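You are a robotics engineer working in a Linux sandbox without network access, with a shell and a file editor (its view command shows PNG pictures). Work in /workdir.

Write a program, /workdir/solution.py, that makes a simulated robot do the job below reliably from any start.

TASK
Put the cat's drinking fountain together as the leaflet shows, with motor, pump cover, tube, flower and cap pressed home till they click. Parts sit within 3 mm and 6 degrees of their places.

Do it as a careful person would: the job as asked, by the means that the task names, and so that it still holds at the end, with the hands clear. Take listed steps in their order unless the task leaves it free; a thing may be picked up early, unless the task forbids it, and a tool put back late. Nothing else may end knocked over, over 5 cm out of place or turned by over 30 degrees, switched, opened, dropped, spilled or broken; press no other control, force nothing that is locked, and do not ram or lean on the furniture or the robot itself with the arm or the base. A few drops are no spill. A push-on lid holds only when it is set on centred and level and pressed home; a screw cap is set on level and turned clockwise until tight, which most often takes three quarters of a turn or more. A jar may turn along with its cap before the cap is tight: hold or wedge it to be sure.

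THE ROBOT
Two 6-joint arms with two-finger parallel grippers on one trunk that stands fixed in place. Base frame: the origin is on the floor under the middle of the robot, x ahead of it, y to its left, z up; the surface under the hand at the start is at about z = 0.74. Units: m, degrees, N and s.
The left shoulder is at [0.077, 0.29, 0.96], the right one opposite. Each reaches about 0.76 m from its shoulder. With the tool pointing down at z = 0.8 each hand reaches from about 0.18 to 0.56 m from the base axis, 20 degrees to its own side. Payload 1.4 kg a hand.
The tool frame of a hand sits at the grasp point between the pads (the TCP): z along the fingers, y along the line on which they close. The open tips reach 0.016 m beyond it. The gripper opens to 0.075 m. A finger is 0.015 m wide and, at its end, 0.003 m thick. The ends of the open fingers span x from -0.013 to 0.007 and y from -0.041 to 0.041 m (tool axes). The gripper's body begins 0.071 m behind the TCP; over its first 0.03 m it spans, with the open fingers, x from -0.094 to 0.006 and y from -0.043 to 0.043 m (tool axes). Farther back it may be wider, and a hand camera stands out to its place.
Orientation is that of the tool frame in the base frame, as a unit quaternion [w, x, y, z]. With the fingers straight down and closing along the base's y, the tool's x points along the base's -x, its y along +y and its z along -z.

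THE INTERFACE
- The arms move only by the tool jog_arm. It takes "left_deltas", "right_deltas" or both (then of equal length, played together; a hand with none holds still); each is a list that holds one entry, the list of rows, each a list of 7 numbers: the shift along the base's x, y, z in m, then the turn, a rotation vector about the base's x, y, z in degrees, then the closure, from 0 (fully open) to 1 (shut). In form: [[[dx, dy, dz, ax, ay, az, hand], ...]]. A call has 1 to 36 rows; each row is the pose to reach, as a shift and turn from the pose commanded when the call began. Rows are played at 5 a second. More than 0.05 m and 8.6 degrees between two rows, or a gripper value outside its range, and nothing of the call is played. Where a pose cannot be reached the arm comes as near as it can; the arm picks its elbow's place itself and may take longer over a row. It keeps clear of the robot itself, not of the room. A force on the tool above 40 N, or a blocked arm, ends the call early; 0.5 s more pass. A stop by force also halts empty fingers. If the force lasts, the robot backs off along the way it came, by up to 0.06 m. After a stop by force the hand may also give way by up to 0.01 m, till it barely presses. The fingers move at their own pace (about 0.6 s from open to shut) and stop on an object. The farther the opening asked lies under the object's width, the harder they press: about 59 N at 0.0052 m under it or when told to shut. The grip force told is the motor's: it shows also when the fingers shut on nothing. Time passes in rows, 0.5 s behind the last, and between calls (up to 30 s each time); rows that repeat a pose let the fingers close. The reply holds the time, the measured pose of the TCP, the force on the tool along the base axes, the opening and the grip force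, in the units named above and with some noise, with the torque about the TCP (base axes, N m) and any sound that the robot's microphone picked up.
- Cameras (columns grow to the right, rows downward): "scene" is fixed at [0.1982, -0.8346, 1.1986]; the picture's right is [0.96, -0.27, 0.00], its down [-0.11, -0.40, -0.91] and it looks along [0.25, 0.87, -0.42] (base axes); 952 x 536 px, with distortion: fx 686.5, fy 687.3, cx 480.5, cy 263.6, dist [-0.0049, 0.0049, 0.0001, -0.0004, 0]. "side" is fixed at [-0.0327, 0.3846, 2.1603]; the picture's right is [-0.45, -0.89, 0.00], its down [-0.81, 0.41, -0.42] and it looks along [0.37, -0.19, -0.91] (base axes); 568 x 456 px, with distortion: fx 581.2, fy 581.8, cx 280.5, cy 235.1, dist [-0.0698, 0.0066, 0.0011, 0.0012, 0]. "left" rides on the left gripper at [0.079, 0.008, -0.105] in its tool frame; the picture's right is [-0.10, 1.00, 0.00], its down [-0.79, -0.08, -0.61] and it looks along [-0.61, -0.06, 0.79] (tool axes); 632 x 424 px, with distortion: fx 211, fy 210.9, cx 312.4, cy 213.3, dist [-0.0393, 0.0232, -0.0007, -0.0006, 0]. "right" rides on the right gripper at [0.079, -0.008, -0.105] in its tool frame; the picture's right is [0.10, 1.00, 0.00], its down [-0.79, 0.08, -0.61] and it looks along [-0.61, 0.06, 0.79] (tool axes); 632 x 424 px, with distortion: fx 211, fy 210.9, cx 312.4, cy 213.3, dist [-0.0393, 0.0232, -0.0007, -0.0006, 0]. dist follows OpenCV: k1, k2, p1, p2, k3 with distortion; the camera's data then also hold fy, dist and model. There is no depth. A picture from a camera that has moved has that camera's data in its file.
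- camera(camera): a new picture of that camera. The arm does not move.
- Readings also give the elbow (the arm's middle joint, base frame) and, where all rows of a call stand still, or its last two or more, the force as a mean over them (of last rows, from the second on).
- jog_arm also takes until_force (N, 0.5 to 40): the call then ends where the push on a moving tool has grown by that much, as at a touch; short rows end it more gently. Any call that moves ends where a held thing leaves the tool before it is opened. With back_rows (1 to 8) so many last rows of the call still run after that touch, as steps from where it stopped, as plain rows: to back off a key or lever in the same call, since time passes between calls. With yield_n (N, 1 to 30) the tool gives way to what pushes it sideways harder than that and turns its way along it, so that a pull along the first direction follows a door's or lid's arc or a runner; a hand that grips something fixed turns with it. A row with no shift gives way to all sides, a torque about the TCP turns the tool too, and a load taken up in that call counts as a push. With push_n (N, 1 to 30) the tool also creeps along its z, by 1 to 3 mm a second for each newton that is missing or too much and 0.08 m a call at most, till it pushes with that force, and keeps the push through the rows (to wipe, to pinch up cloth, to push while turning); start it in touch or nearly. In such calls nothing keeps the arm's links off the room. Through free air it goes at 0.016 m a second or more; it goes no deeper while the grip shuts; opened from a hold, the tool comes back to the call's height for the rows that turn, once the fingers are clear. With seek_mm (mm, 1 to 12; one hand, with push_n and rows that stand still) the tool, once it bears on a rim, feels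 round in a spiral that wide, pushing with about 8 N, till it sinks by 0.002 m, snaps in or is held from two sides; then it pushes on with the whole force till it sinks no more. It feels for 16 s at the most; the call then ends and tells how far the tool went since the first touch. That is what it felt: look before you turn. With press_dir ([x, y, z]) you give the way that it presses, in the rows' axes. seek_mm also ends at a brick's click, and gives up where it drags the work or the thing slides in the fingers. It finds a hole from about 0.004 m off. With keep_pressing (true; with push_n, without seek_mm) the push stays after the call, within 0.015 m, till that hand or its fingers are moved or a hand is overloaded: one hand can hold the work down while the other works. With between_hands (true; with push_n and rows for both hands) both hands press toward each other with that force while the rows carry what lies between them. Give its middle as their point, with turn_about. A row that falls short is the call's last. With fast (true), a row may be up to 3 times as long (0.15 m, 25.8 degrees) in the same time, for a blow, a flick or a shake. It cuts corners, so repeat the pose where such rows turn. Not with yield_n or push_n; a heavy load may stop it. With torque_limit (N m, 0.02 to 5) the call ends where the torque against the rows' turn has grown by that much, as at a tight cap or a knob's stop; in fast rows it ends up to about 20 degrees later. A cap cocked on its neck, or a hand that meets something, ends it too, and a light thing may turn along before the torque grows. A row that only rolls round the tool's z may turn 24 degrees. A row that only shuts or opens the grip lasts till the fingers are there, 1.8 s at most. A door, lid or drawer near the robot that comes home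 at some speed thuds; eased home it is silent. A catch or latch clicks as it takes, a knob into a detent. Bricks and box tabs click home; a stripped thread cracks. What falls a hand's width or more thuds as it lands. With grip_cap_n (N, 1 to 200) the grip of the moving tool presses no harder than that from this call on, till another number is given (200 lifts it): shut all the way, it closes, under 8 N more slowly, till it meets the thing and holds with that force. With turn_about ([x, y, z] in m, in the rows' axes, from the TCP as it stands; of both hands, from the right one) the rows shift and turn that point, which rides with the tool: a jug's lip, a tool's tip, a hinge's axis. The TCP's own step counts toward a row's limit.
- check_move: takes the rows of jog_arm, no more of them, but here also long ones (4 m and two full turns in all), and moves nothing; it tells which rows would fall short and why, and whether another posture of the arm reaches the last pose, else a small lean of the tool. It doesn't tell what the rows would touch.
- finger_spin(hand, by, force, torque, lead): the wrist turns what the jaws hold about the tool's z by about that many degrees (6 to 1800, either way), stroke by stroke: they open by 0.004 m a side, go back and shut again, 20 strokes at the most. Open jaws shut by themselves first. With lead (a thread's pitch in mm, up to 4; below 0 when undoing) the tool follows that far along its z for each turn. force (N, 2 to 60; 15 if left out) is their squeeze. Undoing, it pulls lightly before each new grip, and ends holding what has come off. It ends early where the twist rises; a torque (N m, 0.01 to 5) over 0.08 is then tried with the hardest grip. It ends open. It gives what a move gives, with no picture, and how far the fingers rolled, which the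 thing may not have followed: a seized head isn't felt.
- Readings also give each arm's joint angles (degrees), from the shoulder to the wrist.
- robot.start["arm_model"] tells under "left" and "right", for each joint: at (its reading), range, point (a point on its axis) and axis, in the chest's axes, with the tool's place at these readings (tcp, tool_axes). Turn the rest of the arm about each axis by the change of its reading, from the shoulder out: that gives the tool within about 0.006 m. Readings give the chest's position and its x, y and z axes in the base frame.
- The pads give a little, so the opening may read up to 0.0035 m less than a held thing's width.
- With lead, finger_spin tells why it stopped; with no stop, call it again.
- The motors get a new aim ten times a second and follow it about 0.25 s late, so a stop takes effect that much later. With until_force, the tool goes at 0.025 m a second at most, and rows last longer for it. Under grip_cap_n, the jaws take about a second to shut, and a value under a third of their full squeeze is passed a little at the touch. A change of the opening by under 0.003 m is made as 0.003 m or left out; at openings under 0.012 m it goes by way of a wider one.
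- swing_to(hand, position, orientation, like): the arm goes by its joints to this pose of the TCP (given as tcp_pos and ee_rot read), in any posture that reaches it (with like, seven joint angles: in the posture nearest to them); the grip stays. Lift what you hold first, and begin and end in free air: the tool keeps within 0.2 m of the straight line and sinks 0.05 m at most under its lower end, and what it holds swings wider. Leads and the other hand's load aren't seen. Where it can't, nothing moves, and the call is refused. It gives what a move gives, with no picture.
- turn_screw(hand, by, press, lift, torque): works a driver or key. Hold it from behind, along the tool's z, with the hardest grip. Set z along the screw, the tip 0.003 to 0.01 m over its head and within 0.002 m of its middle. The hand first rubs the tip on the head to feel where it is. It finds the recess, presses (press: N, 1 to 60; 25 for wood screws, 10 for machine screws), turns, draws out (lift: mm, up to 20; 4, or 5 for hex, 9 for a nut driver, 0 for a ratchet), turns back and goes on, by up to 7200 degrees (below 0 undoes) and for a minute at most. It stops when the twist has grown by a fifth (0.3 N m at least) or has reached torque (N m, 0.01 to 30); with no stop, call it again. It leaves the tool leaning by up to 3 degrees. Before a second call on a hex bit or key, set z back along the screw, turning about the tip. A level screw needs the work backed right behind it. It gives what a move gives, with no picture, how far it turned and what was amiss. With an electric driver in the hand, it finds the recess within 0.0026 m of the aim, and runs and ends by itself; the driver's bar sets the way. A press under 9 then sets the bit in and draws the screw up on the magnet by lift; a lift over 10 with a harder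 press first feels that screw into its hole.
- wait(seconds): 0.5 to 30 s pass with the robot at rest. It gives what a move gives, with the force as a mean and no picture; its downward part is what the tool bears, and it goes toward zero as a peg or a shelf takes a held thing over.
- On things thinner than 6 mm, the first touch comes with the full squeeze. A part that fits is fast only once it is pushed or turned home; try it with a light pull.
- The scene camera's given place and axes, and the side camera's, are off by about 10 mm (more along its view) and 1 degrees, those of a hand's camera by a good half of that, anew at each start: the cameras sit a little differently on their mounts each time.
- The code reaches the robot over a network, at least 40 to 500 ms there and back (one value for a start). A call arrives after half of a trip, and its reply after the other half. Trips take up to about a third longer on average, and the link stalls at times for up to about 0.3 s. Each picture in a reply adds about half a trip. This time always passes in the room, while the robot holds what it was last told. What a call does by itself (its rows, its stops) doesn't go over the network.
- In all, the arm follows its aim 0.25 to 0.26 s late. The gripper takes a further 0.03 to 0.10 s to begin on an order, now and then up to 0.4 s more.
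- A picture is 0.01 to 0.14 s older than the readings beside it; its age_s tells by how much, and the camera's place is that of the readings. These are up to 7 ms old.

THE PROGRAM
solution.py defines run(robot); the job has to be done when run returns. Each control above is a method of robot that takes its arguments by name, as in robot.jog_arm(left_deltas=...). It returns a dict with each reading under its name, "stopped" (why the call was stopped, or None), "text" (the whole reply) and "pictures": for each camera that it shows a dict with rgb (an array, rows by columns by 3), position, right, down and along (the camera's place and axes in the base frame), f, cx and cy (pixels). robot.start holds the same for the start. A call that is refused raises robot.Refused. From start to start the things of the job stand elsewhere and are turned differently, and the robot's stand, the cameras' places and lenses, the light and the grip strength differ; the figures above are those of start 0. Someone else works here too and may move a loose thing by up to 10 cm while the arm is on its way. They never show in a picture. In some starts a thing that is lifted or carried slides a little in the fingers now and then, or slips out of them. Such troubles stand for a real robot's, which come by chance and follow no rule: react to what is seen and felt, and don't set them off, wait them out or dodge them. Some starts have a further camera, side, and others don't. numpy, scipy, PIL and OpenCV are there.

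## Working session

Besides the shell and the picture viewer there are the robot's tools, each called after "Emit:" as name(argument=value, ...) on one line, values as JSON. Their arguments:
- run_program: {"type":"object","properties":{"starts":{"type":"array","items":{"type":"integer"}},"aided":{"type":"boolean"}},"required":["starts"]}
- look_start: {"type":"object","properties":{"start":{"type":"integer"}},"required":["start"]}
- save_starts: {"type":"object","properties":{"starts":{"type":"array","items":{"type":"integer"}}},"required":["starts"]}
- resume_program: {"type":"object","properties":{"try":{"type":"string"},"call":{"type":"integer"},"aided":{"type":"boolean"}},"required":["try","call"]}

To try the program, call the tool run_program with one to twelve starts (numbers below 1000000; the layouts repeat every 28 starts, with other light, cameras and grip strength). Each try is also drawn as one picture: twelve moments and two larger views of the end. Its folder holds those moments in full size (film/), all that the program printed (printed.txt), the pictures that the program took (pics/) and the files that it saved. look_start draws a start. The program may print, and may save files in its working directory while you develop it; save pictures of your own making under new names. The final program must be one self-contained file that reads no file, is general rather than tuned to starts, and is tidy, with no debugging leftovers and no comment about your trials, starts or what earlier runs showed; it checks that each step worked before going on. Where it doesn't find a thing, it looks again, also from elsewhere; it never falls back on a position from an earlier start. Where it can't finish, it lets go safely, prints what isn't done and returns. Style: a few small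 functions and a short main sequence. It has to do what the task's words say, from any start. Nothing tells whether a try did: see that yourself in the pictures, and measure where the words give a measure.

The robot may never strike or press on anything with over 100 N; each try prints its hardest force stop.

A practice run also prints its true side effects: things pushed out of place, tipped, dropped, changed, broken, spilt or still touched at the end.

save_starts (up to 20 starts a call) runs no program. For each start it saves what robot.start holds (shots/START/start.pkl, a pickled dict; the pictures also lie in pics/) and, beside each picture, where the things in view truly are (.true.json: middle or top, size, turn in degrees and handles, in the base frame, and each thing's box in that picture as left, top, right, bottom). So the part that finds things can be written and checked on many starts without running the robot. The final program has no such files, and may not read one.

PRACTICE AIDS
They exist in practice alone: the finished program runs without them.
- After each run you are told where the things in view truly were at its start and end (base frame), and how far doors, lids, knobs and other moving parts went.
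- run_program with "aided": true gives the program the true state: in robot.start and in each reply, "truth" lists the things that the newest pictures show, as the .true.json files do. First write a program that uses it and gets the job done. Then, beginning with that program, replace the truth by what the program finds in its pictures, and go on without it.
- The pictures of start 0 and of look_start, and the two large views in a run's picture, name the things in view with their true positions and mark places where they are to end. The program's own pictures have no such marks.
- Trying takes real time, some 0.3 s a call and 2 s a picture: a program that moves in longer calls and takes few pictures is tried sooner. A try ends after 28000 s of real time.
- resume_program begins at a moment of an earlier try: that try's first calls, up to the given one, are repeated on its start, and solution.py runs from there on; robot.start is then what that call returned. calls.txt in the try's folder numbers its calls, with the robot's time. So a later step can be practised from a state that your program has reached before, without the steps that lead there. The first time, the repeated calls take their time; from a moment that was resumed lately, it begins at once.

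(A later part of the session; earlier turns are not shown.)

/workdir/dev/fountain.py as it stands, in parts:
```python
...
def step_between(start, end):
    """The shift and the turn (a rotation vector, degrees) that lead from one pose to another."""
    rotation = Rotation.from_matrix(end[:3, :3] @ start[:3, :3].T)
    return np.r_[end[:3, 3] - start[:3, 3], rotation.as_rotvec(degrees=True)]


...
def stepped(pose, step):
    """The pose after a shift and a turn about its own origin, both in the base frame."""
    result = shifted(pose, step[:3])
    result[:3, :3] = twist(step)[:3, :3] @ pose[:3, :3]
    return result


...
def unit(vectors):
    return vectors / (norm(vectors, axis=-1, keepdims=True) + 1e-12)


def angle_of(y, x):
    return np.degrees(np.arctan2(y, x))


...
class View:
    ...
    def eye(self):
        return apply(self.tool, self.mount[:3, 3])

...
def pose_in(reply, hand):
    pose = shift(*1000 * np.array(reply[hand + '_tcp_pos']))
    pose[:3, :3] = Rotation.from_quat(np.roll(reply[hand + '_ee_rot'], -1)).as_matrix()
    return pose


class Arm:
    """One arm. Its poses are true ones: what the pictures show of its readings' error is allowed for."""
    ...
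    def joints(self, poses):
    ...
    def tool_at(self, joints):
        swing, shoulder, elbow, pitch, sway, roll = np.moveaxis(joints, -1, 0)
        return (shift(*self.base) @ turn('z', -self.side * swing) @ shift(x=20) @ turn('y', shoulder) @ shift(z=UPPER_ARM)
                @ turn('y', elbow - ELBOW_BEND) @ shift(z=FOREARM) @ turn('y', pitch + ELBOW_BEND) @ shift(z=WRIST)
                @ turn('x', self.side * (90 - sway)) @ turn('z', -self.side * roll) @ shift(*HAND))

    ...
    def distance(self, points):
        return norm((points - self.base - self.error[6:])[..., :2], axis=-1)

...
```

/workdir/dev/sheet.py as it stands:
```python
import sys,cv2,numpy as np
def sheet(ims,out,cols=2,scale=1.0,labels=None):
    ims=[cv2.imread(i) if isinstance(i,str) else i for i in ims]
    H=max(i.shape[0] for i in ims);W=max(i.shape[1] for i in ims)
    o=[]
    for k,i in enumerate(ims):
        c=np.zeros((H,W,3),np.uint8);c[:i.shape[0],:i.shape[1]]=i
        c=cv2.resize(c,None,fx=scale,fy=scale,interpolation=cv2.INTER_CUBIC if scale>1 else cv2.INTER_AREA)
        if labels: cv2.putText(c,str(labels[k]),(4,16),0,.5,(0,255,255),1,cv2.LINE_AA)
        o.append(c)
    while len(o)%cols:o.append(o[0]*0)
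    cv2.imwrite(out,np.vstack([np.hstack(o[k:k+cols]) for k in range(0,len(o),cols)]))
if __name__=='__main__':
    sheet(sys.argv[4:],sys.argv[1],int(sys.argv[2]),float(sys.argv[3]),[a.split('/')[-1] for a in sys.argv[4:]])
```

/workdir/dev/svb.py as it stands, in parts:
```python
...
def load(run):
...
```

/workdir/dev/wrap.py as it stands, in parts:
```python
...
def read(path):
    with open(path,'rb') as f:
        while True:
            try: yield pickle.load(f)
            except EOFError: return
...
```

```bash
cd /workdir/dev; grep -c "pop" ../runs/*/trace.txt | grep -v ":0"; cat > tz.py <<'E'
import sys,wrap,numpy as np
run,a,b=sys.argv[1],int(sys.argv[2]),int(sys.argv[3]);names=sys.argv[4].split(',')
for n,(name,kw,o) in enumerate(wrap.read('/workdir/runs/%s/log.pkl'%run)):
    if n>b:break
    if n>=a:
        t=o.get('truth') or []
        s=' | '.join('%s %s t%s'%(u['name'][-6:],(1000*np.array(u['centre'])).round(1).tolist(),u['tilt']) for k in names for u in t if k in u['name'])
        h=[l for l in o['text'].split('\n') if 'heard' in l]
        hand='left' if 'left_deltas' in kw else 'right' if 'right_deltas' in kw else None
        f=(o.get(hand+'_mean force') or o.get(hand+'_ft_force'),o.get(hand+'_wrist_torque')) if hand else ''
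        print(n,name[:3],s,f,*h)
E
python tz.py 021_start4 886 912 cover,tube,flower
```

```text
../runs/015_start0/trace.txt:1
../runs/015_start19/trace.txt:1
../runs/015_start2/trace.txt:1
../runs/021_start4/trace.txt:1
../runs/021_start5/trace.txt:1
886 cam  cover [483.0, -12.0, 789.0] t0 | r tube [483.0, -12.0, 832.0] t0 |  spout [484.0, -12.0, 872.0] t0 
887 jog  cover [483.0, -12.0, 789.0] t0 | r tube [483.0, -12.0, 832.0] t0 |  spout [484.0, -12.0, 872.0] t0 ([1.83, 1.42, 0.34], [-0.01, -0.01, -0.01])
888 cam  cover [483.0, -12.0, 789.0] t0 | r tube [483.0, -12.0, 832.0] t0 |  spout [484.0, -12.0, 872.0] t0 
889 jog  cover [483.0, -12.0, 789.0] t0 | r tube [483.0, -12.0, 832.0] t0 |  spout [484.0, -12.0, 872.0] t0 ([2.71, 1.64, 0.64], [-0.03, 0.02, 0.02])
890 jog  cover [483.0, -12.0, 789.0] t0 | r tube [483.0, -12.0, 832.0] t0 |  spout [484.0, -12.0, 872.0] t0 ([2.68, 2.34, 3.99], [0.01, 0.03, 0.01])
891 jog  cover [483.0, -12.0, 789.0] t0 | r tube [483.0, -12.0, 832.0] t0 |  spout [484.0, -12.0, 872.0] t0 ([2.23, 1.52, 6.3], [0.0, 0.04, 0.03])
892 jog  cover [483.0, -12.0, 789.0] t0 | r tube [484.0, -12.0, 832.0] t0 |  spout [484.0, -11.0, 872.0] t0 ([1.83, 1.3, 8.41], [-0.04, 0.08, 0.05])
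893 jog  cover [483.0, -12.0, 789.0] t0 | r tube [484.0, -12.0, 832.0] t0 |  spout [484.0, -11.0, 872.0] t0 ([0.8, 0.65, 9.23], [-0.03, 0.02, 0.03])
894 jog  cover [483.0, -12.0, 789.0] t0 | r tube [484.0, -12.0, 832.0] t0 |  spout [484.0, -11.0, 872.0] t0 ([-1.84, -1.31, 11.4], [-0.04, 0.03, 0.0])
895 jog  cover [483.0, -12.0, 789.0] t0 | r tube [484.0, -12.0, 832.0] t0 |  spout [484.0, -11.0, 872.0] t0 ([-0.46, -0.41, 14.88], [-0.02, 0.08, 0.01])
896 jog  cover [483.0, -12.0, 789.0] t0 | r tube [484.0, -12.0, 832.0] t0 |  spout [484.0, -11.0, 872.0] t0 ([-3.79, -2.64, 15.68], [-0.01, 0.04, -0.01])
897 jog  cover [483.0, -12.0, 789.0] t0 | r tube [484.0, -12.0, 832.0] t0 |  spout [484.0, -11.0, 871.0] t0 ([-2.3, -1.59, 18.59], [0.0, 0.08, 0.03]) heard: snap, pop
898 jog  cover [483.0, -12.0, 789.0] t0 | r tube [484.0, -12.0, 832.0] t0 |  spout [484.0, -11.0, 871.0] t1 ([-2.76, -1.84, 21.8], [-0.04, 0.11, 0.0])
899 jog  cover [484.0, -12.0, 790.0] t1 | r tube [485.0, -11.0, 833.0] t1 |  spout [486.0, -10.0, 871.0] t2 ([-4.38, -2.92, 24.34], [-0.05, 0.12, -0.01])
900 jog  cover [484.0, -11.0, 790.0] t3 | r tube [486.0, -10.0, 833.0] t3 |  spout [488.0, -9.0, 872.0] t3 ([-4.51, -2.96, 25.95], [-0.02, 0.1, -0.04])
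901 jog  cover [484.0, -11.0, 790.0] t3 | r tube [486.0, -10.0, 833.0] t3 |  spout [488.0, -9.0, 872.0] t3 ([-4.77, -3.25, 26.84], [-0.06, 0.1, 0.02])
902 jog  cover [484.0, -11.0, 790.0] t3 | r tube [486.0, -10.0, 833.0] t3 |  spout [488.0, -9.0, 872.0] t3 ([-4.86, -3.48, 27.39], [-0.06, 0.1, 0.02])
903 jog  cover [484.0, -11.0, 790.0] t3 | r tube [486.0, -10.0, 833.0] t3 |  spout [488.0, -9.0, 872.0] t3 ([-5.08, -3.18, 28.39], [-0.09, 0.11, -0.03])
904 jog  cover [484.0, -11.0, 790.0] t3 | r tube [486.0, -10.0, 833.0] t3 |  spout [488.0, -9.0, 872.0] t3 ([-5.82, -3.41, 30.91], [-0.05, 0.09, 0.0])
905 jog  cover [484.0, -11.0, 790.0] t3 | r tube [486.0, -10.0, 833.0] t3 |  spout [488.0, -9.0, 872.0] t3 ([-8.18, -5.26, 32.56], [-0.05, 0.07, 0.01])
906 jog  cover [484.0, -11.0, 790.0] t3 | r tube [486.0, -10.0, 833.0] t3 |  spout [488.0, -9.0, 872.0] t3 ([-6.82, -4.45, 37.63], [-0.1, 0.08, -0.02])
907 jog  cover [484.0, -11.0, 790.0] t3 | r tube [486.0, -10.0, 833.0] t3 |  spout [488.0, -9.0, 872.0] t3 ([-5.22, -3.29, 24.73], [-0.06, 0.07, -0.03])
908 jog  cover [484.0, -11.0, 790.0] t3 | r tube [486.0, -10.0, 833.0] t3 |  spout [488.0, -9.0, 872.0] t3 ([-3.46, -2.71, 10.56], [0.0, 0.08, 0.03])
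909 jog  cover [484.0, -11.0, 790.0] t2 | r tube [486.0, -10.0, 833.0] t3 |  spout [487.0, -9.0, 872.0] t3 ([-4.13, -2.5, 5.3], [-0.02, 0.03, 0.0])
910 jog  cover [484.0, -11.0, 790.0] t2 | r tube [485.0, -11.0, 833.0] t2 |  spout [486.0, -10.0, 872.0] t2 ([-2.87, -1.9, 3.86], [-0.03, 0.04, 0.0])
911 jog  cover [484.0, -11.0, 791.0] t1 | r tube [485.0, -11.0, 834.0] t1 |  spout [485.0, -11.0, 872.0] t1 ([-1.34, -0.95, -0.77], [-0.02, -0.03, 0.01])
912 jog  cover [484.0, -11.0, 791.0] t1 | r tube [485.0, -11.0, 834.0] t1 |  spout [485.0, -11.0, 872.0] t1 ([-3.06, -2.13, -0.89], [0.0, 0.0, -0.02])
```

```bash
cd /workdir/dev; cat > kp.py <<'E'
from lab import *
import wrap,pickle
rows=[]
for run in sys.argv[1:]:
    last={};tr={}
    for l in open('/workdir/runs/%s/trace.txt'%run):
        p=l.split()
        if len(p)>3 and p[1]=='jog':tr[int(p[0][1:])]=p[3]
    for n,(name,kw,o) in enumerate(wrap.read('/workdir/runs/%s/log.pkl'%run)):
        if name!='jog_arm':continue
        hand='left' if 'left_deltas' in kw else 'right'
        d=np.array(kw[hand+'_deltas'][0][-1]);T=pose_in(o,hand)
        W=np.r_[o.get(hand+'_mean force',o[hand+'_ft_force']),o[hand+'_wrist_torque']]
        rows.append(dict(run=run,n=n,hand=hand,d=d[:6]*[1000,1000,1000,1,1,1],T=T,W=W,what=tr.get(n),stopped=o['stopped'],heard=' '.join(re.findall('heard:.*',o['text'])),truth={u['name']+str(i if 'carbon' in u['name'] else ''):(u['centre'],u['tilt']) for i,u in enumerate(o.get('truth') or [])},keys=[k for k in o if k.startswith(hand)] if n<5 else None))
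pickle.dump(rows,open('kp.pkl','wb'));print(len(rows),rows[0]['keys'])
E
python kp.py 021_start4 021_start5 021_start8 021_start12 019_start1 019_start4 019_start5 019_start12 020_start3 020_start10
cat > kp2.py <<'E'
from lab import *
rows=pickle.load(open('kp.pkl','rb'))
R=types.SimpleNamespace(start=None);A={h:Arm(R,h) for h in('left','right')}
def jac(arm,q):
    T=arm.tool_at(q);J=np.transpose([step_between(T,arm.tool_at(q+.01*w))/.01 for w in np.eye(6)])
    J[:3]*=180/np.pi/1000;return J
X=[];Y=[]
for a,b in zip(rows,rows[1:]):
    if a['hand']==b['hand'] and a['run']==b['run'] and b['what'] in('press','unload','sink') and not b['stopped'] and not a['stopped']:
        arm=A[a['hand']];qa,qb=arm.joints(a['T']),arm.joints(b['T']);J=jac(arm,qb)
        dc=np.linalg.solve(J,b['d']*[.001,.001,.001,np.pi/180,np.pi/180,np.pi/180])
        X.append(dc-np.radians(qb-qa));Y.append(-(J.T@b['W']-jac(arm,qa).T@a['W']))
X,Y=np.array(X),np.array(Y);np.set_printoptions(precision=3)
print(len(X))
for j in range(6):print(j,'k',X[:,j]@Y[:,j]/(X[:,j]@X[:,j]),'rev',(Y[:,j]@Y[:,j])/(X[:,j]@Y[:,j]),'corr',np.corrcoef(X[:,j],Y[:,j])[0,1],X[:,j].std(),Y[:,j].std())
E
python kp2.py
```

```text
6354 ['right_tcp_pos', 'right_ee_rot', 'right_ft_force', 'right_mean force', 'right_wrist_torque', 'right_width', 'right_grip_force', 'right_joint angles', 'right_elbow', "right joints allow a turn about the tool's z of"]
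1850
0 k -20.07313843416319 rev -2272.738066128383 corr -0.09402212808095876 0.00096230306506617 0.20553176539668383
1 k 341.123920435583 rev 607.5539661211159 corr 0.7505304277963828 0.004143354186842368 1.901743425431406
2 k 20.866180455555895 rev 694.5947293699334 corr 0.17812439600586974 0.010074846058583465 1.2621008477485618
3 k 0.44354276984727714 rev 4036.569647385697 corr -0.008732877231724119 0.01143045971687835 0.4982354505624705
4 k 7.547935311430555 rev 266.1968490954048 corr 0.16866226994990466 0.0017812322617976027 0.07989112555869936
5 k -0.0017863656868040661 rev -945404.8302618751 corr -0.000573749086897887 0.0011794923367471333 0.048469765257076004
```

```bash
cd /workdir/dev; cat > kp3.py <<'E'
from lab import *
rows=pickle.load(open('kp.pkl','rb'))
R=types.SimpleNamespace(start=None);A={h:Arm(R,h) for h in('left','right')}
def jac(arm,q):
    T=arm.tool_at(q);J=np.transpose([step_between(T,arm.tool_at(q+.01*w))/.01 for w in np.eye(6)])
    J[:3]*=180/np.pi/1000;return J
if __name__=='__main__':
  np.set_printoptions(precision=2)
  run,a,b=sys.argv[1],int(sys.argv[2]),int(sys.argv[3])
  cmd={}
  for r in rows:
    if r['run']!=run:continue
    h=r['hand'];arm=A[h]
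    if h not in cmd or r['stopped'] or r['what']=='travel':cmd[h]=r['T']
    else:cmd[h]=stepped(cmd[h],r['d'])
    if a<=r['n']<=b:
        q=arm.joints(r['T']);J=jac(arm,q);u=unit((r['T'][:3,3]-arm.base)*[1,1,0]);B=np.array([u,np.cross([0,0,1],u),[0,0,1]])
        print(r['n'],r['what'][:5],'q',q[1:4],'lagq',(arm.joints(cmd[h])-q)[:5],'tau',-(J.T@r['W'])[:5],'F',B@r['W'][:3],'L',B@(cmd[h]-r['T'])[:3,3],r['heard'][6:])
E
python kp3.py 021_start4 883 911
```

```text
883 set_f q [48.66 46.23 64.55] lagq [ 0.05  0.06 -0.11  0.09  0.13] tau [ 0.05 -0.14 -0.16 -0.1  -0.03] F [-0.46 -0.06 -0.31] L [-0.03  0.14  0.  ] 
885 steer q [48.77 47.17 63.51] lagq [ 0.21  0.03  0.21 -0.32  0.23] tau [ 0.07  0.43  0.39  0.2  -0.05] F [ 0.73 -0.19  0.87] L [ 0.57  1.4  -1.07] 
887 steer q [48.63 53.72 57.36] lagq [ 0.2  -0.52  0.83 -0.77  0.27] tau [-0.06  0.31  0.64  0.57  0.01] F [2.31 0.14 0.34] L [0.39 1.22 0.8 ] 
889 press q [48.54 54.39 56.66] lagq [ 0.14 -0.44  0.76 -0.65  0.21] tau [ 0.07  0.48  0.9   0.75 -0.04] F [ 3.16 -0.18  0.64] L [0.1 0.8 0.4] 
890 press q [48.28 55.22 55.95] lagq [ 0.15 -0.19  0.51 -0.51  0.28] tau [-0.22  2.17  2.01  1.    0.08] F [3.53 0.41 3.99] L [ 0.26  0.69 -0.6 ] 
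891 press q [48.18 55.53 55.63] lagq [ 0.13 -0.08  0.76 -0.76  0.24] tau [-0.03  3.24  2.48  0.89  0.01] F [ 2.7  -0.01  6.3 ] L [ 0.11  0.66 -2.6 ] 
892 press q [48.04 55.93 55.26] lagq [ 0.14  0.06  0.91 -0.96  0.2 ] tau [-0.07  4.2   2.94  0.82  0.  ] F [2.24 0.04 8.41] L [ 0.08  0.8  -4.5 ] 
893 press q [47.66 56.76 54.55] lagq [ 0.13  0.46  0.61 -0.8   0.19] tau [-0.07  4.58  2.96  0.63 -0.02] F [1.03 0.08 9.23] L [ 0.18  0.61 -6.5 ] 
894 press q [47.58 57.07 54.23] lagq [ 0.07  0.57  0.83 -1.03  0.15] tau [ 0.02  5.42  2.8  -0.07 -0.07] F [-2.26 -0.04 11.4 ] L [ 0.03  0.22 -8.4 ] 
895 press q [47.41 57.51 53.84] lagq [ 0.04  0.78  0.9  -1.17  0.11] tau [ 0.03  7.21  4.21  0.46 -0.04] F [-0.61 -0.08 14.88] L [  0.05   0.08 -10.4 ] 
896 press q [47.43 57.57 53.76] lagq [ 0.1   0.79  1.34 -1.64  0.11] tau [ 0.03  7.38  3.51 -0.42 -0.06] F [-4.62 -0.03 15.68] L [  0.03   0.58 -12.4 ] 
897 press q [47.3  58.18 53.29] lagq [ 0.16  0.97  1.21 -1.7   0.13] tau [-0.02  8.89  4.79  0.12 -0.02] F [-2.8  -0.01 18.59] L [  0.5   1.1 -13.3]  snap, pop
898 press q [46.87 59.15 52.36] lagq [ 0.17  1.45  0.71 -1.29  0.13] tau [-0.02 10.39  5.59  0.13 -0.05] F [-3.32  0.04 21.8 ] L [  0.33   1.21 -15.1 ] 
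899 press q [46.92 59.23 51.85] lagq [ 0.25  1.46  1.09 -1.31  0.16] tau [-0.02 11.53  5.89 -0.19 -0.07] F [-5.26  0.06 24.34] L [ -1.39   1.9  -17.2 ] 
900 press q [46.95 59.36 51.22] lagq [ 0.24  1.49  1.42 -1.2   0.09] tau [-0.01 12.4   6.43 -0.05 -0.07] F [-5.39  0.1  25.95] L [ -3.42   1.95 -19.29] 
901 press q [46.76 59.99 50.83] lagq [ 0.1   1.76  1.23 -1.32 -0.07] tau [-0.03 12.77  6.56 -0.12 -0.1 ] F [-5.77  0.01 26.84] L [ -2.55   1.11 -20.49] 
902 press q [46.93 60.39 50.51] lagq [ 0.12  1.67  1.26 -1.51 -0.07] tau [ 0.05 12.99  6.62 -0.18 -0.13] F [-5.98 -0.13 27.39] L [ -1.88   1.38 -19.69] 
903 press q [46.75 61.19 49.75] lagq [ 0.15  1.93  0.89 -1.25  0.01] tau [-0.1  13.44  6.9  -0.14 -0.1 ] F [-5.99  0.24 28.39] L [ -1.75   1.41 -20.19] 
904 press q [46.75 61.31 49.63] lagq [ 0.22  2.02  1.18 -1.63  0.03] tau [-0.24 14.66  7.5  -0.15 -0.05] F [-6.73  0.46 30.91] L [ -1.72   1.99 -22.19] 
905 press q [46.75 61.43 49.52] lagq [ 0.08  2.12  1.46 -2.02 -0.02] tau [-0.16 15.26  7.24 -0.76 -0.09] F [-9.72  0.29 32.56] L [ -1.65   0.85 -24.19] 
906 press q [46.8  61.53 49.35] lagq [ 0.16  2.17  1.74 -2.35  0.02] tau [-0.07 17.85  9.13 -0.16 -0.17] F [-8.14  0.18 37.63] L [ -1.79   1.54 -25.79] 
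907 unloa q [46.74 59.6  50.91] lagq [ 0.03  1.65  0.8  -0.45 -0.16] tau [-0.09 11.77  5.9  -0.27 -0.1 ] F [-6.17  0.24 24.73] L [ -3.92   0.85 -18.09] 
908 unloa q [47.49 57.55 52.69] lagq [ 0.02  0.68  0.68  0.16 -0.12] tau [ 0.11  4.89  2.06 -0.58 -0.04] F [-4.39 -0.28 10.56] L [-4.43  0.61 -9.55] 
909 unloa q [47.72 56.79 53.58] lagq [ 0.1   0.4   0.44  0.32 -0.09] tau [-0.14  2.28  0.39 -0.93  0.02] F [-4.82  0.27  5.3 ] L [-3.69  1.32 -6.05] 
910 unloa q [47.81 56.44 54.17] lagq [0.17 0.29 0.27 0.26 0.04] tau [-0.03  1.64  0.28 -0.69 -0.01] F [-3.44  0.05  3.86] L [-2.57  1.53 -4.14] 
911 press q [48.01 52.4  58.79] lagq [ 0.11  0.26 -0.54  0.32 -0.05] tau [ 0.   -0.45 -0.59 -0.42 -0.03] F [-1.64 -0.03 -0.77] L [0.54 1.38 0.27] 
```

```bash
cd /workdir/dev; python kp3.py 021_start5 363 378 | cut -c1-190; python tz.py 021_start5 374 380 cover,tube,motor | cut -c1-200; cat > kp4.py <<'E'
from kp3 import *
np.set_printoptions(precision=1)
seq=[]
for i,r in enumerate(rows):
    if 'snap' in r['heard']:
        j=i
        while rows[j]['W'][2]>2 or rows[j]['what'] in('unload',):j-=1
        arm=A[r['hand']];u=unit((r['T'][:3,3]-arm.base)*[1,1,0]);B=np.array([u,np.cross([0,0,1],u),[0,0,1]])
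        T=r['T'];lean=angle_of(-T[2,0],-T[2,2]);q=arm.joints(T)
        k=i
        while rows[k+1]['what']=='unload':k+=1
        print(r['run'],r['n'],r['hand'][0],'z %.0f r %.0f lean %.0f roll %.0f'%(T[2,3],arm.distance(T[:3,3]),lean,q[5]),'free',B@rows[j]['W'][:3],'pre',B@rows[i-1]['W'][:3],'snap',B@r['W'][:3],'end',B@rows[k]['W'][:3],'pop' if any('pop' in x['heard'] for x in rows[i:k+2]) else '')
E
python kp4.py
```

```text
363 sink q [47.62 60.18 55.76] lagq [ 0.01  0.41 -0.69  0.46 -0.  ] tau [ 0.15  0.13  0.12  0.07 -0.09] F [0.17 0.3  0.2 ] L [ 0.6  -0.01 -0.22] 
364 sink q [47.98 61.06 54.73] lagq [ 0.01  0.2  -0.55  0.31  0.06] tau [-0.03  0.01 -0.11 -0.15  0.03] F [-0.48 -0.1   0.18] L [0.92 0.16 0.87] 
365 sink q [48.05 61.37 54.35] lagq [ 0.09  0.2  -0.42  0.17  0.08] tau [-0.16  0.29  0.19  0.04  0.08] F [ 0.15 -0.31  0.6 ] L [ 0.9  -0.48  0.27] 
366 sink q [48.12 61.89 53.73] lagq [ 0.09  0.21 -0.51  0.29  0.19] tau [-0.46  1.34  0.62 -0.11  0.18] F [-0.78 -0.92  2.99] L [ 0.84 -0.17  0.57] 
367 sink q [48.31 61.64 53.9 ] lagq [ 0.1   0.11  0.15 -0.39  0.23] tau [-0.11  1.2  -0.14 -0.89  0.04] F [-3.79 -0.24  3.42] L [ 0.73 -0.14 -1.53] 
368 sink q [48.03 62.32 53.38] lagq [ 0.09  0.48 -0.12 -0.37  0.19] tau [0.09 4.92 3.22 0.59 0.  ] F [ 1.82  0.13 10.29] L [ 1.35 -0.11 -3.23] 
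369 unloa q [47.93 62.15 53.54] lagq [-0.02  0.42 -0.72  0.41  0.13] tau [-0.11 -0.09 -0.52 -0.5   0.07] F [-2.21 -0.27  0.19] L [ 1.01  0.67 -0.15] 
371 press q [47.94 62.27 53.42] lagq [ 0.01  0.49 -0.43  0.03  0.14] tau [-0.21  2.87  1.78  0.2   0.09] F [ 0.69 -0.48  6.2 ] L [ 1.07  0.44 -2.05] 
372 press q [48.08 62.22 53.43] lagq [ 0.08  0.45  0.03 -0.48  0.17] tau [-0.2   3.35  1.53 -0.33  0.1 ] F [-1.83 -0.4   7.64] L [ 1.15 -0.   -3.65] 
373 press q [47.93 62.64 53.05] lagq [-0.02  0.69  0.   -0.59  0.13] tau [-0.29  6.18  3.87  0.57  0.11] F [ 1.33 -0.56 13.  ] L [ 1.31  0.7  -5.46] 
374 press q [47.74 63.12 52.65] lagq [ 0.07  0.99 -0.09 -0.69  0.11] tau [-0.3   5.24  2.28 -0.64  0.16] F [-3.41 -0.62 12.07] L [ 1.63 -0.08 -7.46] 
375 press q [47.57 63.74 51.83] lagq [ 0.08  1.27 -0.33 -0.35  0.13] tau [-1.01  7.84  4.47  0.19  0.1 ] F [-0.18 -1.91 17.13] L [ 0.85 -0.14 -8.76]  snap
376 unloa q [47.52 63.51 51.96] lagq [ 0.12  0.99 -1.31  1.04  0.22] tau [-0.5   1.47 -0.25 -1.13  0.13] F [-5.1  -1.02  4.16] L [ 0.15 -0.31 -2.37]  pop
377 unloa q [47.9  62.72 52.63] lagq [ 0.09  0.54 -0.82  0.76  0.16] tau [-0.25  0.64 -0.52 -0.94  0.03] F [-4.15 -0.56  2.18] L [-0.2  -0.18 -0.88] 
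378 let_g q [47.92 62.68 52.64] lagq [ 0.1   0.52 -0.78  0.74  0.17] tau [-0.25  1.05 -0.27 -0.91  0.08] F [-4.03 -0.48  3.05] L [-0.28 -0.23 -0.88] 
374 jog  cover [469.0, 24.0, 789.0] t0 | r tube [469.0, 25.0, 833.0] t2 |  motor [469.0, 24.0, 763.0] t0 ([-3.17, 1.4, 12.07], [0.07, 0.1, 0.0])
375 jog  cover [469.0, 24.0, 789.0] t0 | r tube [469.0, 24.0, 832.0] t0 |  motor [469.0, 24.0, 763.0] t0 ([-1.22, -1.48, 17.13], [0.4, 0.01, -0.07]) heard: snap
376 jog  cover [469.0, 24.0, 789.0] t0 | r tube [469.0, 24.0, 832.0] t0 |  motor [469.0, 24.0, 763.0] t0 ([-4.8, 2.01, 4.16], [0.05, -0.03, 0.01]) heard: pop
377 jog  cover [469.0, 24.0, 789.0] t0 | r tube [469.0, 24.0, 832.0] t1 |  motor [469.0, 24.0, 763.0] t0 ([-3.75, 1.86, 2.18], [0.05, -0.04, 0.03])
378 jog  cover [469.0, 24.0, 789.0] t1 | r tube [469.0, 24.0, 832.0] t1 |  motor [469.0, 24.0, 763.0] t0 ([-3.61, 1.86, 3.05], [0.02, 0.0, -0.01])
379 jog  cover [406.0, 125.0, 824.0] t11 | r tube [406.0, 133.0, 866.0] t11 |  motor [469.0, 24.0, 763.0] t0 ([-3.4, 0.5, 5.8], [-0.25, 0.04, -0.03])
380 jog  cover [406.0, 126.0, 824.0] t11 | r tube [407.0, 134.0, 866.0] t11 |  motor [469.0, 24.0, 763.0] t0 ([-0.41, 0.61, 6.74], [-0.19, 0.0, -0.01])
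021_start4 106 l z 771 r 522 lean 13 roll -11 free [-0.2 -0.1  0.2] pre [ 0.6 -0.  16. ] snap [-0.4 -0.4 18.9] end [-8.1 -0.3  2.2] 
021_start4 233 l z 796 r 523 lean 14 roll -11 free [-3.9  0.1  1. ] pre [ 2.3  0.1 12. ] snap [ 0.4 -0.2 12.3] end [-4.3  0.1  1. ] 
021_start4 335 l z 858 r 523 lean 17 roll 4 free [ 0.2 -0.  -0.2] pre [ 0.6 -0.2 13.9] snap [-2.  -0.1 14.6] end [-5.3 -0.6  0.5] 
021_start4 897 r z 892 r 512 lean 21 roll 4 free [ 3.2 -0.2  0.6] pre [-4.6 -0.  15.7] snap [-2.8 -0.  18.6] end [-2.8 -0.  18.6] pop
021_start5 145 l z 778 r 492 lean 16 roll -0 free [-1.5 -0.4  1.9] pre [-0.  -0.1 13.7] snap [-1.8 -0.7 14.8] end [-2.4 -0.2  1.8] 
021_start5 237 l z 798 r 492 lean 10 roll -30 free [-0.9  0.2  0.7] pre [-2.  -0.4  5.9] snap [-1.1  0.1  8.4] end [-1.1  0.4  1.6] 
021_start5 375 l z 862 r 492 lean 17 roll -1 free [ 0.1 -0.3  0.6] pre [-3.4 -0.6 12.1] snap [-0.2 -1.9 17.1] end [-4.1 -0.6  2.2] pop
021_start8 80 l z 774 r 457 lean 4 roll -3 free [ 0.6 -0.2  2. ] pre [-2.6 -0.1 15.3] snap [-2.5  0.2 19.1] end [1.5 0.1 3.9] 
021_start8 154 l z 796 r 457 lean 5 roll -4 free [-0.3 -0.2  0.5] pre [-2.2 -0.4  6.9] snap [-1.7 -2.  10.1] end [-3.7 -2.  -0. ] 
021_start8 283 l z 855 r 457 lean 13 roll -4 free [ 0.2 -0.1  0.9] pre [ 0.  -0.2 14. ] snap [-0.1 -0.6 16.4] end [-3.7 -0.6  1.8] 
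021_start8 933 l z 889 r 457 lean 11 roll -4 free [0.8 0.2 0.6] pre [ 0.6  0.2 15.1] snap [-0.2  0.6 17.7] end [-4.3  0.1  2.9] 
021_start8 996 l z 904 r 456 lean 15 roll -4 free [0.  0.4 0.7] pre [ 0.4  0.1 11. ] snap [-0.8  0.7 11.2] end [-2.7  0.   3. ] 
021_start12 61 l z 778 r 422 lean 18 roll 8 free [ 0.4  0.3 -0.1] pre [-1.9  0.3 13.3] snap [-2.5  0.8 17.3] end [-1.2  1.   3.6] 
021_start12 122 l z 799 r 423 lean 13 roll -7 free [-1.2 -0.1  1.4] pre [-0.6  0.3  9.7] snap [ 0.7  0.7 12.3] end [-4.   0.6  1.6] 
021_start12 242 l z 862 r 423 lean 13 roll 7 free [-0.2  0.   0.7] pre [ 1.5  0.1 12.5] snap [ 1.3  0.1 13.6] end [0.7 0.3 4. ] 
021_start12 1079 l z 896 r 425 lean 14 roll 7 free [ 0.6 -0.1  0.5] pre [ 0.8 -0.1 13.5] snap [-0.2 -0.4 15.1] end [-0.2 -0.4 15.1] 
021_start12 1080 l z 895 r 424 lean 14 roll 7 free [ 0.6 -0.1  0.5] pre [-0.2 -0.4 15.1] snap [ 0.5 -0.3 17. ] end [-3.7 -0.3  2.9] 
021_start12 1126 l z 912 r 423 lean 14 roll 7 free [-1.1 -0.1 -0.4] pre [ 1.5 -0.6 11.8] snap [-0.   0.1 13.6] end [-3.1 -0.2  3.6] 
019_start1 499 r z 778 r 453 lean 15 roll -32 free [-0.7  0.  -0.2] pre [-1.  -0.7 11.2] snap [-0.9 -0.6 13.1] end [-1.3  0.2  1.3] 
019_start1 601 r z 796 r 453 lean 14 roll -32 free [-1.6 -0.3  1.4] pre [-3.2 -0.6 14.6] snap [-3.1 -1.  16.5] end [-3.9 -0.2 -0.4] 
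019_start1 749 r z 859 r 453 lean 13 roll -16 free [-0.2 -0.1  0.6] pre [ 0.7  0.3 15.7] snap [ 1.8 -0.2 17.8] end [-3.8 -0.4  3.2] 
019_start1 1411 r z 891 r 455 lean 16 roll -2 free [-2.   0.4  0.4] pre [-1.   0.6 18.8] snap [-1.9  0.7 20.8] end [-4.2  0.6  3.3] 
019_start1 1455 r z 907 r 454 lean 17 roll -2 free [-1.5  0.4 -0.1] pre [-0.3 -0.1 16. ] snap [-1.3  0.  18.8] end [-4.2  0.5  2.9] 
019_start5 165 l z 776 r 512 lean 14 roll -4 free [-1.5  0.1 -0.4] pre [-0.7 -0.3 15.7] snap [-2.  -0.  16.1] end [-3.6 -0.2  2.1] 
019_start5 251 l z 796 r 511 lean 14 roll -34 free [-0.   0.3 -0. ] pre [-0.6  0.6  8.3] snap [ 1.5  1.2 12.6] end [-2.1  0.9  2.7] 
019_start5 396 l z 858 r 512 lean 16 roll -5 free [0.5 0.2 0.8] pre [-0.  -0.4 17.4] snap [ 0.  -0.7 19.2] end [-5.4 -1.1  2.6] 
019_start12 58 l z 777 r 423 lean 9 roll 7 free [ 0.2 -0.   0.2] pre [-2.1 -0.2 12.2] snap [-0.6 -0.7 14.7] end [-0.3 -1.5  1.7] 
019_start12 126 l z 799 r 423 lean 14 roll -7 free [-0.1 -0.1  1.9] pre [-0.8 -0.1 13.1] snap [-2.   0.5 16.1] end [-4.   0.7  3.4] 
019_start12 242 l z 862 r 423 lean 13 roll 7 free [-0.3 -0.1  0.4] pre [-1.2 -0.4 11.6] snap [ 0.8 -0.7 16.9] end [-2.5 -0.6  1.5] 
```

```bash
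cd /workdir/dev; cat > hd.py <<'E'
import sys,wrap,re
for run in sys.argv[1:]:
    print(run,[(n,name[:3],h[7:]) for n,(name,kw,o) in enumerate(wrap.read('/workdir/runs/%s/log.pkl'%run)) for h in re.findall('heard:.*',o['text'])])
E
python hd.py 021_start12 021_start8 021_start4 021_start5; grep -v " jog \| look \| watch " ../runs/021_start12/trace.txt | grep "seated\|TROUBLE\|PRESS\|LOSE" | cut -c1-140
```

```text
021_start12 [(61, 'jog', 'snap'), (122, 'jog', 'snap'), (242, 'jog', 'snap'), (1029, 'jog', 'pop'), (1079, 'jog', 'snap'), (1080, 'jog', 'snap'), (1126, 'jog', 'snap')]
021_start8 [(80, 'jog', 'snap'), (154, 'jog', 'snap'), (283, 'jog', 'snap'), (933, 'jog', 'snap'), (996, 'jog', 'snap')]
021_start4 [(106, 'jog', 'snap'), (233, 'jog', 'snap'), (335, 'jog', 'snap'), (897, 'jog', 'snap, pop')]
021_start5 [(145, 'jog', 'snap'), (237, 'jog', 'snap'), (375, 'jog', 'snap'), (376, 'jog', 'pop')]
#57 PRESS  left 1
#65  seated motor off [-0.  -0.  -0.3] ([0.748, 0.778], 0, 61.0) -79.0 check 117/0.76 0.5 [-0.1  0.6  0.3 -0.2  0.3  0. ] due 0
#94  seated rotor off [ 0.   0.  -0.2] ([0.76, 0.789], 0, -169.0) -79.0 check 91/0.96 0.1 [ 0.5 -0.3 -0.3 -0.7 -0.9  0.1] due 0
#119 PRESS  left 1
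#126  seated pump cover off [-0.   0.1 -0.2] ([0.772, 0.806], 0, 113.0) -79.0 check 118/0.82 0.4 [ 0.5  0.1 -0.1 -0.5 -0.6 -0. ] due 0
#164  seated sleeve off [ 1.   0.  -0.1] ([0.755, 0.787], 0, -80.0) -79.0 check 149/0.75 0.6 [ 1.1  0.2 -0.5  0.4 -0.4  0. ] due 0
#238 PRESS  left 1
#246  seated tube off [-0.2 -0.1 -0.2] ([0.794, 0.87], 0, -4.0) -79.0 check 167/0.98 0.4 [ 0.6 -0.7  0.  -0.5 -0.5  0. ] due 0
#287  seated cartridge off [-0.8  1.   2. ] ([0.75, 0.793], 1, 119.0) -79.0 check 39/0.94 1.8 [-0.2  0.6  2.2  0.1 -0.2  0. ] due 0
#331  seated float off [ 0.3 -0.1 -0.2] ([0.748, 0.766], 0, -167.0) -79.0 check 10/1.00 0.4 [ 0.4 -0.   0.1  0.   0.1  0. ] due 0
#351 TROUBLE Blocked the left hand met something
#363 LOSE filter holder [428.  312.  753.3] true off [6.  0.  0.7]
#385 TROUBLE Moved something has been moved
#404 TROUBLE Blocked the left hand met something
#417 LOSE filter holder [512.  452.  753.3] true off [ 4.  -1.   0.7]
#472  seated filter holder off [-1.2 -0.3  0.5] ([0.799, 0.826], 0, -169.0) -79.0 check 1082/0.89 0.0 [-0.  -0.  -0.  -0.  -0.1 -0. ] due 0
#503  seated filter off [-1.6 -1.  -0.9] ([0.802, 0.819], 0, 16.0) -79.0 check 74/0.79 0.8 [ 0.  -0.9  0.3 -0.2 -0.   0. ] due 0
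#531  seated filter off [-1.   0.4  0.2] ([0.802, 0.819], 0, 129.0) -79.0 check 113/0.90 0.6 [-0.6  0.2  0.3  0.2 -0.1  0. ] due 0
#564  seated filter off [0.1 0.3 0.5] ([0.802, 0.819], 0, -172.0) -79.0 check 113/0.67 0.6 [-0.1  0.5 -1.2  3.8 -2.2 -0. ] due 0
#584 LOSE cap [ 629.5 -219.1  747.7] true off [10.5 -3.9  0.3]
#685 TROUBLE Trouble the filter does not go into its seat
#695 LOSE filter [512.  452.  748.4] true off [11.  -2.   0.6]
#730 LOSE cap [ 630.5 -221.2  747.8] true off [ 9.5 -1.8  0.2]
#749  seated filter off [-0.9 -1.3  0.5] ([0.802, 0.819], 0, -143.0) -79.0 check 115/0.82 0.5 [ 0.2 -0.5  0.1  0.1 -0.2 -0. ] due 0
#1024  seated dish off [-1.4 -0.1  0.6] ([0.813, 0.848], 0, -78.0) -79.0 check 468/0.67 0.1 [-0.   0.  -0.1  0.1  0.1  0.1] due 0
#1063  seated flower off [-0.7 -0.   1.8] ([0.86, 0.887], 0, 175.0) -79.0 check 63/0.91 1.7 [ 0.3  0.8  1.7  1.4  0.7 -0.4] due 2
#1063 PRESS_ON 
#1073 PRESS  left
#1112  seated cap off [-1.3  0.3  1. ] ([0.877, 0.893], 0, -128.0) -79.0 check 40/0.84 0.6 [ 0.3  0.8  0.3  1.4  0.3 -0. ] due 1
#1112 PRESS_ON 
#1120 PRESS  left
```

```bash
cd /workdir/dev; ./q 021_start12 340 352 160; echo; ./q 021_start12 396 405 160; echo; grep -v " jog \| look \| watch " ../runs/021_start12/trace.txt | awk -F'[# ]' '$2>=749 && $2<=1040' | grep -v "NEXT_MOVE\|RELEASE" | cut -c1-130; ./q 021_start12 1020 1030 160
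```

```text
#340 l pick [446.8 316.1 784.9] L[0.2 -0.4 2.5] F -2.3 w 27.2 e[0. 3.7 0.7] f18.6/19 t0.5/0
#341 @l [-0.4 0.5 0. -0. -0. -0.] h0.95 e[-0.1 2.8 -0.8] f20.1/19 t0.5/0 basi 36/81
#341 INSERT left [0. 0. 59.]
#341 ENTER left [-0. 0. 59.]
#341 COME_TO_WATCH right
#342 l travel [305.7 414.6 971.] L[-0.8 -0.9 1.4] F -0.4 w 27.2 e[-0.6 3.1 -1.8] f206.4/191 t10.1/9
#343 r travel [471.7 -107.5 984.4] L[-0. 0.5 0.6] F -1.2 w 75.0 
#344 r come_to_watch [471.8 -107.4 984.4] L[-0.1 -0.1 0.] F -1.0 w 75.0 
#345 @r [-0.8 2.5 -0.9 0.2 0.1 -0.1] basi 693/73 filt 152/57
#346 @r [0.2 -0.1 -0.7 0.2 0.1 -0.] basi 690/73 filt 152/57
#347 l travel [388.7 52.2 916.9] L[6.9 -4.8 -1.9] F -1.6 w 27.2 e[1.4 -1.5 -2.8] f152.1/149 t0.6/1 left hand out of reach, approached as far as the arm can: row
#349 @r [0. -0. -0. -0. -0. -0.] basi 498/65 filt 152/66
#349 watch e[-0.2 -1.8 1.4] f147.9/149 t0.8/1
#350 l steer [386.3 53.8 912.8] L[5.1 -5. -5.9] F -1.5 w 27.2 e[-0.3 -1.8 1.3] f148.0/149 t0.8/1 left hand out of reach, approached as far as the arm can: row 1
#351 l steer [386.3 53.8 912.8] L[10.2 -9.9 -11.9] F -1.3 w 27.2 e[-0.3 -1.8 1.3] f148.0/149 t0.8/1 left hand out of reach, approached as far as the arm can: ro
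#351 TROUBLE Blocked the left hand met something
#351 LET_GO left
#352 l let_go [386.3 53.8 912.8] L[10.2 -9.9 -11.9] F -1.3 w 27.2 e[-0.3 -1.8 1.3] f148.0/149 t0.8/1

#396 l travel [305.9 413.6 970.6] L[-0.5 0.6 2.1] F -1.2 w 26.8 e[-1.3 3.6 -1.4] f205.8/190 t9.6/9
#397 r travel [468.2 -102.5 985.2] L[2.9 -1.1 -0.2] F -1.4 w 75.0 
#398 r come_to_watch [468.2 -102.5 985.2] L[0. 0. 0.] F -1.2 w 75.0 
#399 @r [-1.5 1.1 -0.1 0.2 0.1 -0.2] basi 692/75 filt 152/62
#400 @r [-0.1 0. -0.2 0.1 0.1 -0.1] basi 692/76 filt 152/62
#401 l travel [380.1 56.2 917.8] L[10.3 -7.6 -2.7] F -1.8 w 26.8 e[-0.1 -0.7 -2.8] f153.0/149 t1.1/1 left hand out of reach, approached as far as the arm can: r
#403 @r [0. 0. -0. 0. 0. -0.] basi 516/62 filt 152/64
#403 watch e[-0. -2.1 2.] f148.2/149 t1.1/1
#404 l steer [379.7 57.4 913.1] L[10.3 -8.9 -6.3] F -1.4 w 26.8 e[-0.1 -2. 1.9] f148.2/149 t1.0/1 left hand out of reach, approached as far as the arm can: row 
#404 TROUBLE Blocked the left hand met something
#404 LET_GO left
#405 l let_go [379.7 57.4 913.1] L[10.3 -8.9 -6.3] F -1.5 w 26.8 e[-0.1 -2. 1.9] f148.2/149 t1.0/1

#749  seated filter off [-0.9 -1.3  0.5] ([0.802, 0.819], 0, -143.0) -79.0 check 115/0.82 0.5 [ 0.2 -0.5  0.1  0.1 -0.2 -0. ] due 
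#753  plan right lean 15 r 369 joints [ 10.  32. 112.  20.  83. -20.] to [ 0.   0.  72.7] True
#753 PICK  right dish[ 423.5 -222.4  757.3] [-2.5 -1.4 38. ]
#763 INSERT  right [ 0.   0.  72.7]
#763 ENTER  right [-0.  -0.  72.7]
#763 COME_TO_WATCH  left
#797 SINK right 72.7 6
#869 SINK right 72.7 6
#905 SINK right 72.7 6
#939 SINK right 72.7 6
#973 SINK right 72.7 6
#1007 SINK right 72.7 6
#1024  seated dish off [-1.4 -0.1  0.6] ([0.813, 0.848], 0, -78.0) -79.0 check 468/0.67 0.1 [-0.   0.  -0.1  0.1  0.1  0.1] due 0
#1024  plan right lean 15 r 334 joints [-18.  25. 124.  14.  90.  -4.] to [  0.    0.  117.6] True
#1024 PICK  right flower[ 380.2 -404.8  753.3] [-2.  2. 37.]
#1039 INSERT  right [  0.    0.  117.6]
#1039 ENTER  right [  0.    0.  117.6]
#1021 @l [0. 0. -0. -0. -0. -0.] basi 179/67
#1021 watch e[-4.2 1.3 7.6] f72.6/78 t1.5/2
#1021 RELEASE right 38
#1022 r set_fingers [391.1 45.2 848.8] L[8. 18.2 -1050.3] F 0.5 w 38.4 e[-5.1 1.3 1.4] f71.8/73 t1.5/0
#1023 r release [391.4 45.9 872.3] L[7.7 17.5 -1047.8] F -1.0 w 38.4 
#1024 @r [-1.3 0.6 6.5 -0.6 -0.7 0.] basi 567/60
#1024 seated dish off [-1.4 -0.1 0.6] ([0.813, 0.848], 0, -78.0) -79.0 check 468/0.67 0.1 [-0. 0. -0.1 0.1 0.1 0.1] due 0
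#1024 NEXT_MOVE flower[380.2 -404.8 753.3] None
#1024 plan right lean 15 r 334 joints [-18. 25. 124. 14. 90. -4.] to [0. 0. 117.6] True
#1024 PICK right flower[380.2 -404.8 753.3] [-2. 2. 37.]
#1025 l travel [438. 214. 990.] L[-131.4 210. -24.2] F -0.3 w 74.6 left hand out of reach, approached as far as the arm can: row 4 (row 4: the arm would meet th
#1026 r travel [390.3 46.8 879.6] L[-3.5 -444.2 -1116.1] F -1.5 w 38.4 right hand out of reach, approached as far as the arm can: row 1 (row 1: the arm would me
#1027 r set_fingers [390. 46.1 880.3] L[0.3 0.7 -0.7] F -0.1 w 27.4 
#1028 @r [0.1 -0.1 -0. -0.6 -0.5 0.] basi 584/61
#1030 r steer [377.7 -404.1 803.6] L[-0. 0.6 -2.4] F 0.2 w 27.4 
```

```bash
cd /workdir/dev; cat > oor.py <<'E'
import sys,wrap,re
for run in sys.argv[1:]:
    prev=None;c=0
    for n,(name,kw,o) in enumerate(wrap.read('/workdir/runs/%s/log.pkl'%run)):
        for l in o['text'].split('\n'):
            if 'out of reach' in l or 'stopped in' in l:
                k=re.sub(r'[-\d.]+','',l)
                if k!=prev: print(run,n,l[:330], 'L',o['left_tcp_pos'],'R',o['right_tcp_pos']);prev=k
E
python oor.py 021_start12 021_start8 | head -24; ./q 021_start12 763 800 150 | grep -v "@"
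```

```text
021_start12 347 left hand out of reach, approached as far as the arm can: row 30 (row 30: the arm would meet the other arm; short by 0.006 m and 0.0 degrees) L [0.3877, 0.0446, 0.919] R [0.4743, -0.1007, 0.9876]
021_start12 353 right hand out of reach, approached as far as the arm can: row 4 (row 4: the arm would meet the other arm; short by 0.014 m and 1.0 degrees) L [0.3878, 0.0446, 0.9191] R [0.4743, -0.1011, 0.988]
021_start12 377 left hand out of reach, approached as far as the arm can: row 13 (row 13: the arm would meet the other arm; short by 0.012 m and 1.0 degrees) L [0.4599, -0.0006, 0.9506] R [0.4534, -0.1182, 0.9868]
021_start12 406 right hand out of reach, approached as far as the arm can: row 4 (row 4: the arm would meet the other arm; short by 0.015 m and 1.0 degrees) L [0.3832, 0.0452, 0.9198] R [0.4702, -0.0977, 0.9899]
021_start12 438 left hand out of reach, approached as far as the arm can: row 30 (row 30: the arm would meet the other arm; short by 0.004 m and 0.0 degrees) L [0.3931, 0.0438, 0.9211] R [0.4747, -0.1071, 0.989]
021_start12 798 right hand out of reach, approached as far as the arm can: row 3 (row 3: the arm would meet the other arm; short by 0.005 m and 0.0 degrees) L [0.4465, 0.2065, 0.9948] R [0.3912, 0.0591, 0.9094]
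021_start12 1025 left hand out of reach, approached as far as the arm can: row 4 (row 4: the arm would meet the other arm; short by 0.022 m and 3.0 degrees) L [0.4452, 0.2072, 0.993] R [0.3927, 0.0571, 0.8829]
021_start12 1026 right hand out of reach, approached as far as the arm can: row 1 (row 1: the arm would meet the other arm; short by 0.005 m and 0.0 degrees) L [0.4452, 0.2072, 0.993] R [0.3929, 0.0574, 0.8835]
021_start8 411 stopped in row 14 (left hand): the arm was blocked; the commanded pose is now the measured one L [0.5648, 0.3371, 0.9317] R [0.3055, -0.4146, 0.971]
021_start8 483 left hand out of reach, approached as far as the arm can: row 2 (row 2: the arm would meet the other arm; short by 0.003 m and 0.0 degrees) L [0.4585, 0.0767, 0.8875] R [0.5059, -0.0985, 0.9871]
#763 INSERT right [0. 0. 72.7]
#763 ENTER right [-0. -0. 72.7]
#763 COME_TO_WATCH left
#764 r travel [308.5 -415.5 972.] L[-1.7 0.6 1.] F -1.9 w 27.4 e[-1.3 -4.3 -0.8] f196.5/169 t15.9/15
#765 l travel [439.9 214.7 987.] L[0.4 0.1 -2.1] F -1.1 w 74.6 
#766 l come_to_watch [439.9 214.7 987.] L[0. 0. 0.] F -0.9 w 74.6 
#769 r travel [385.1 49.7 927.8] L[2.8 -0.9 -1.3] F -2.2 w 27.4 e[-1. -5.6 -1.3] f151.3/149 t0.7/1
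#771 watch e[-1.2 -1.2 0.6] f149.4/149 t0.4/1
#772 r steer [387.3 48. 908.9] L[0.3 1.3 0.4] F -0.9 w 27.4 e[-0.4 -1.3 0.6] f132.4/132 t0.7/1
#774 watch e[-1.3 0.6 2.5] f130.6/132 t0.8/1
#775 r steer [388. 50.1 907.8] L[-0.1 0.4 1.8] F -2.6 w 27.4 e[-0.1 -0.4 1.7] f131.4/132 t0.7/1
#777 watch e[-2.6 0.7 3.8] f129.2/132 t0.6/1
#778 r steer [387. 48.3 907.9] L[0.5 1.4 3.2] F -1.4 w 27.4 e[-3.1 1.5 3.6] f131.4/134 t0.7/1
#780 watch e[-0.4 1.9 3.3] f130.7/133 t0.9/1
#781 r steer [387.8 49.8 902.5] L[0.3 0.9 1.9] F -1.1 w 27.4 e[-0.9 1.9 5.] f126.0/129 t0.3/1
#782 r steer [387.7 49.7 902.5] L[0.3 0.5 0.6] F -1.1 w 27.4 e[-0.8 2. 5.] f126.0/129 t0.4/1
#783 r steer [387.7 49.7 902.4] L[0.2 0. -0.5] F -1.2 w 27.4 e[-0.8 2. 5.1] f125.9/129 t0.4/1
#784 r steer [387.7 49.7 902.4] L[0.2 -0.4 -1.7] F -0.9 w 27.4 e[-0.8 2. 5.1] f125.9/129 t0.4/1
#785 r steer [387.7 49.7 902.4] L[0.1 -0.8 -2.9] F -1.3 w 27.4 e[-0.8 2. 5.1] f125.9/129 t0.4/1
#787 watch e[-1.8 2.8 6.9] f124.2/129 t0.4/1
#788 r steer [388.1 49.4 900.6] L[-0.4 -1. -2.2] F -2.2 w 27.4 e[-1.3 2.4 7.] f124.1/129 t0.4/1
#789 r steer [387.8 48.6 900.1] L[-0.6 -0.3 -1.] F -1.4 w 27.4 e[-1.9 3.1 6.4] f123.6/128 t0.5/1
#790 r steer [387.7 48.7 901.] L[-0.7 0.2 -0.7] F -2.6 w 27.4 e[-1.8 3. 6.5] f124.5/129 t0.5/1
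#792 watch e[-2. 3.7 7.] f124.1/129 t0.7/1
#793 r steer [386.9 49.2 901.5] L[0.1 0.1 -0.9] F -2.2 w 27.4 e[-1. 2.5 7.] f125.1/130 t0.5/1
#794 r steer [388.1 49.4 902.8] L[-0.4 -0.1 -2.5] F -1.7 w 27.4 e[-1.2 3.3 6.7] f126.3/131 t0.4/1
#795 r steer [387.5 49.3 901.1] L[-0.2 -0.3 -2.3] F -1.3 w 27.4 e[-1.6 3.4 6.4] f124.7/129 t0.5/1
#797 watch e[-2. 3.4 5.8] f125.2/129 t0.4/1
#797 SINK right 72.7 6
#798 r sink [387.2 48.8 898.5] L[0.6 0.3 -6.1] F -0.9 w 27.4 e[-1.2 3. 6.] f122.1/126 t0.5/1 right hand out of reach, approached as far as the arm can
#799 r sink [387.2 48.7 898.5] L[0.6 0.4 -13.1] F -0.9 w 27.4 e[-1.2 3.1 6.] f122.1/126 t0.5/1 right hand out of reach, approached as far as the arm c
#800 r sink [387.2 48.7 898.5] L[0.7 0.5 -20.1] F -1.1 w 27.4 e[-1.2 3.1 6.] f122.1/126 t0.5/1 right hand out of reach, approached as far as the arm c
```

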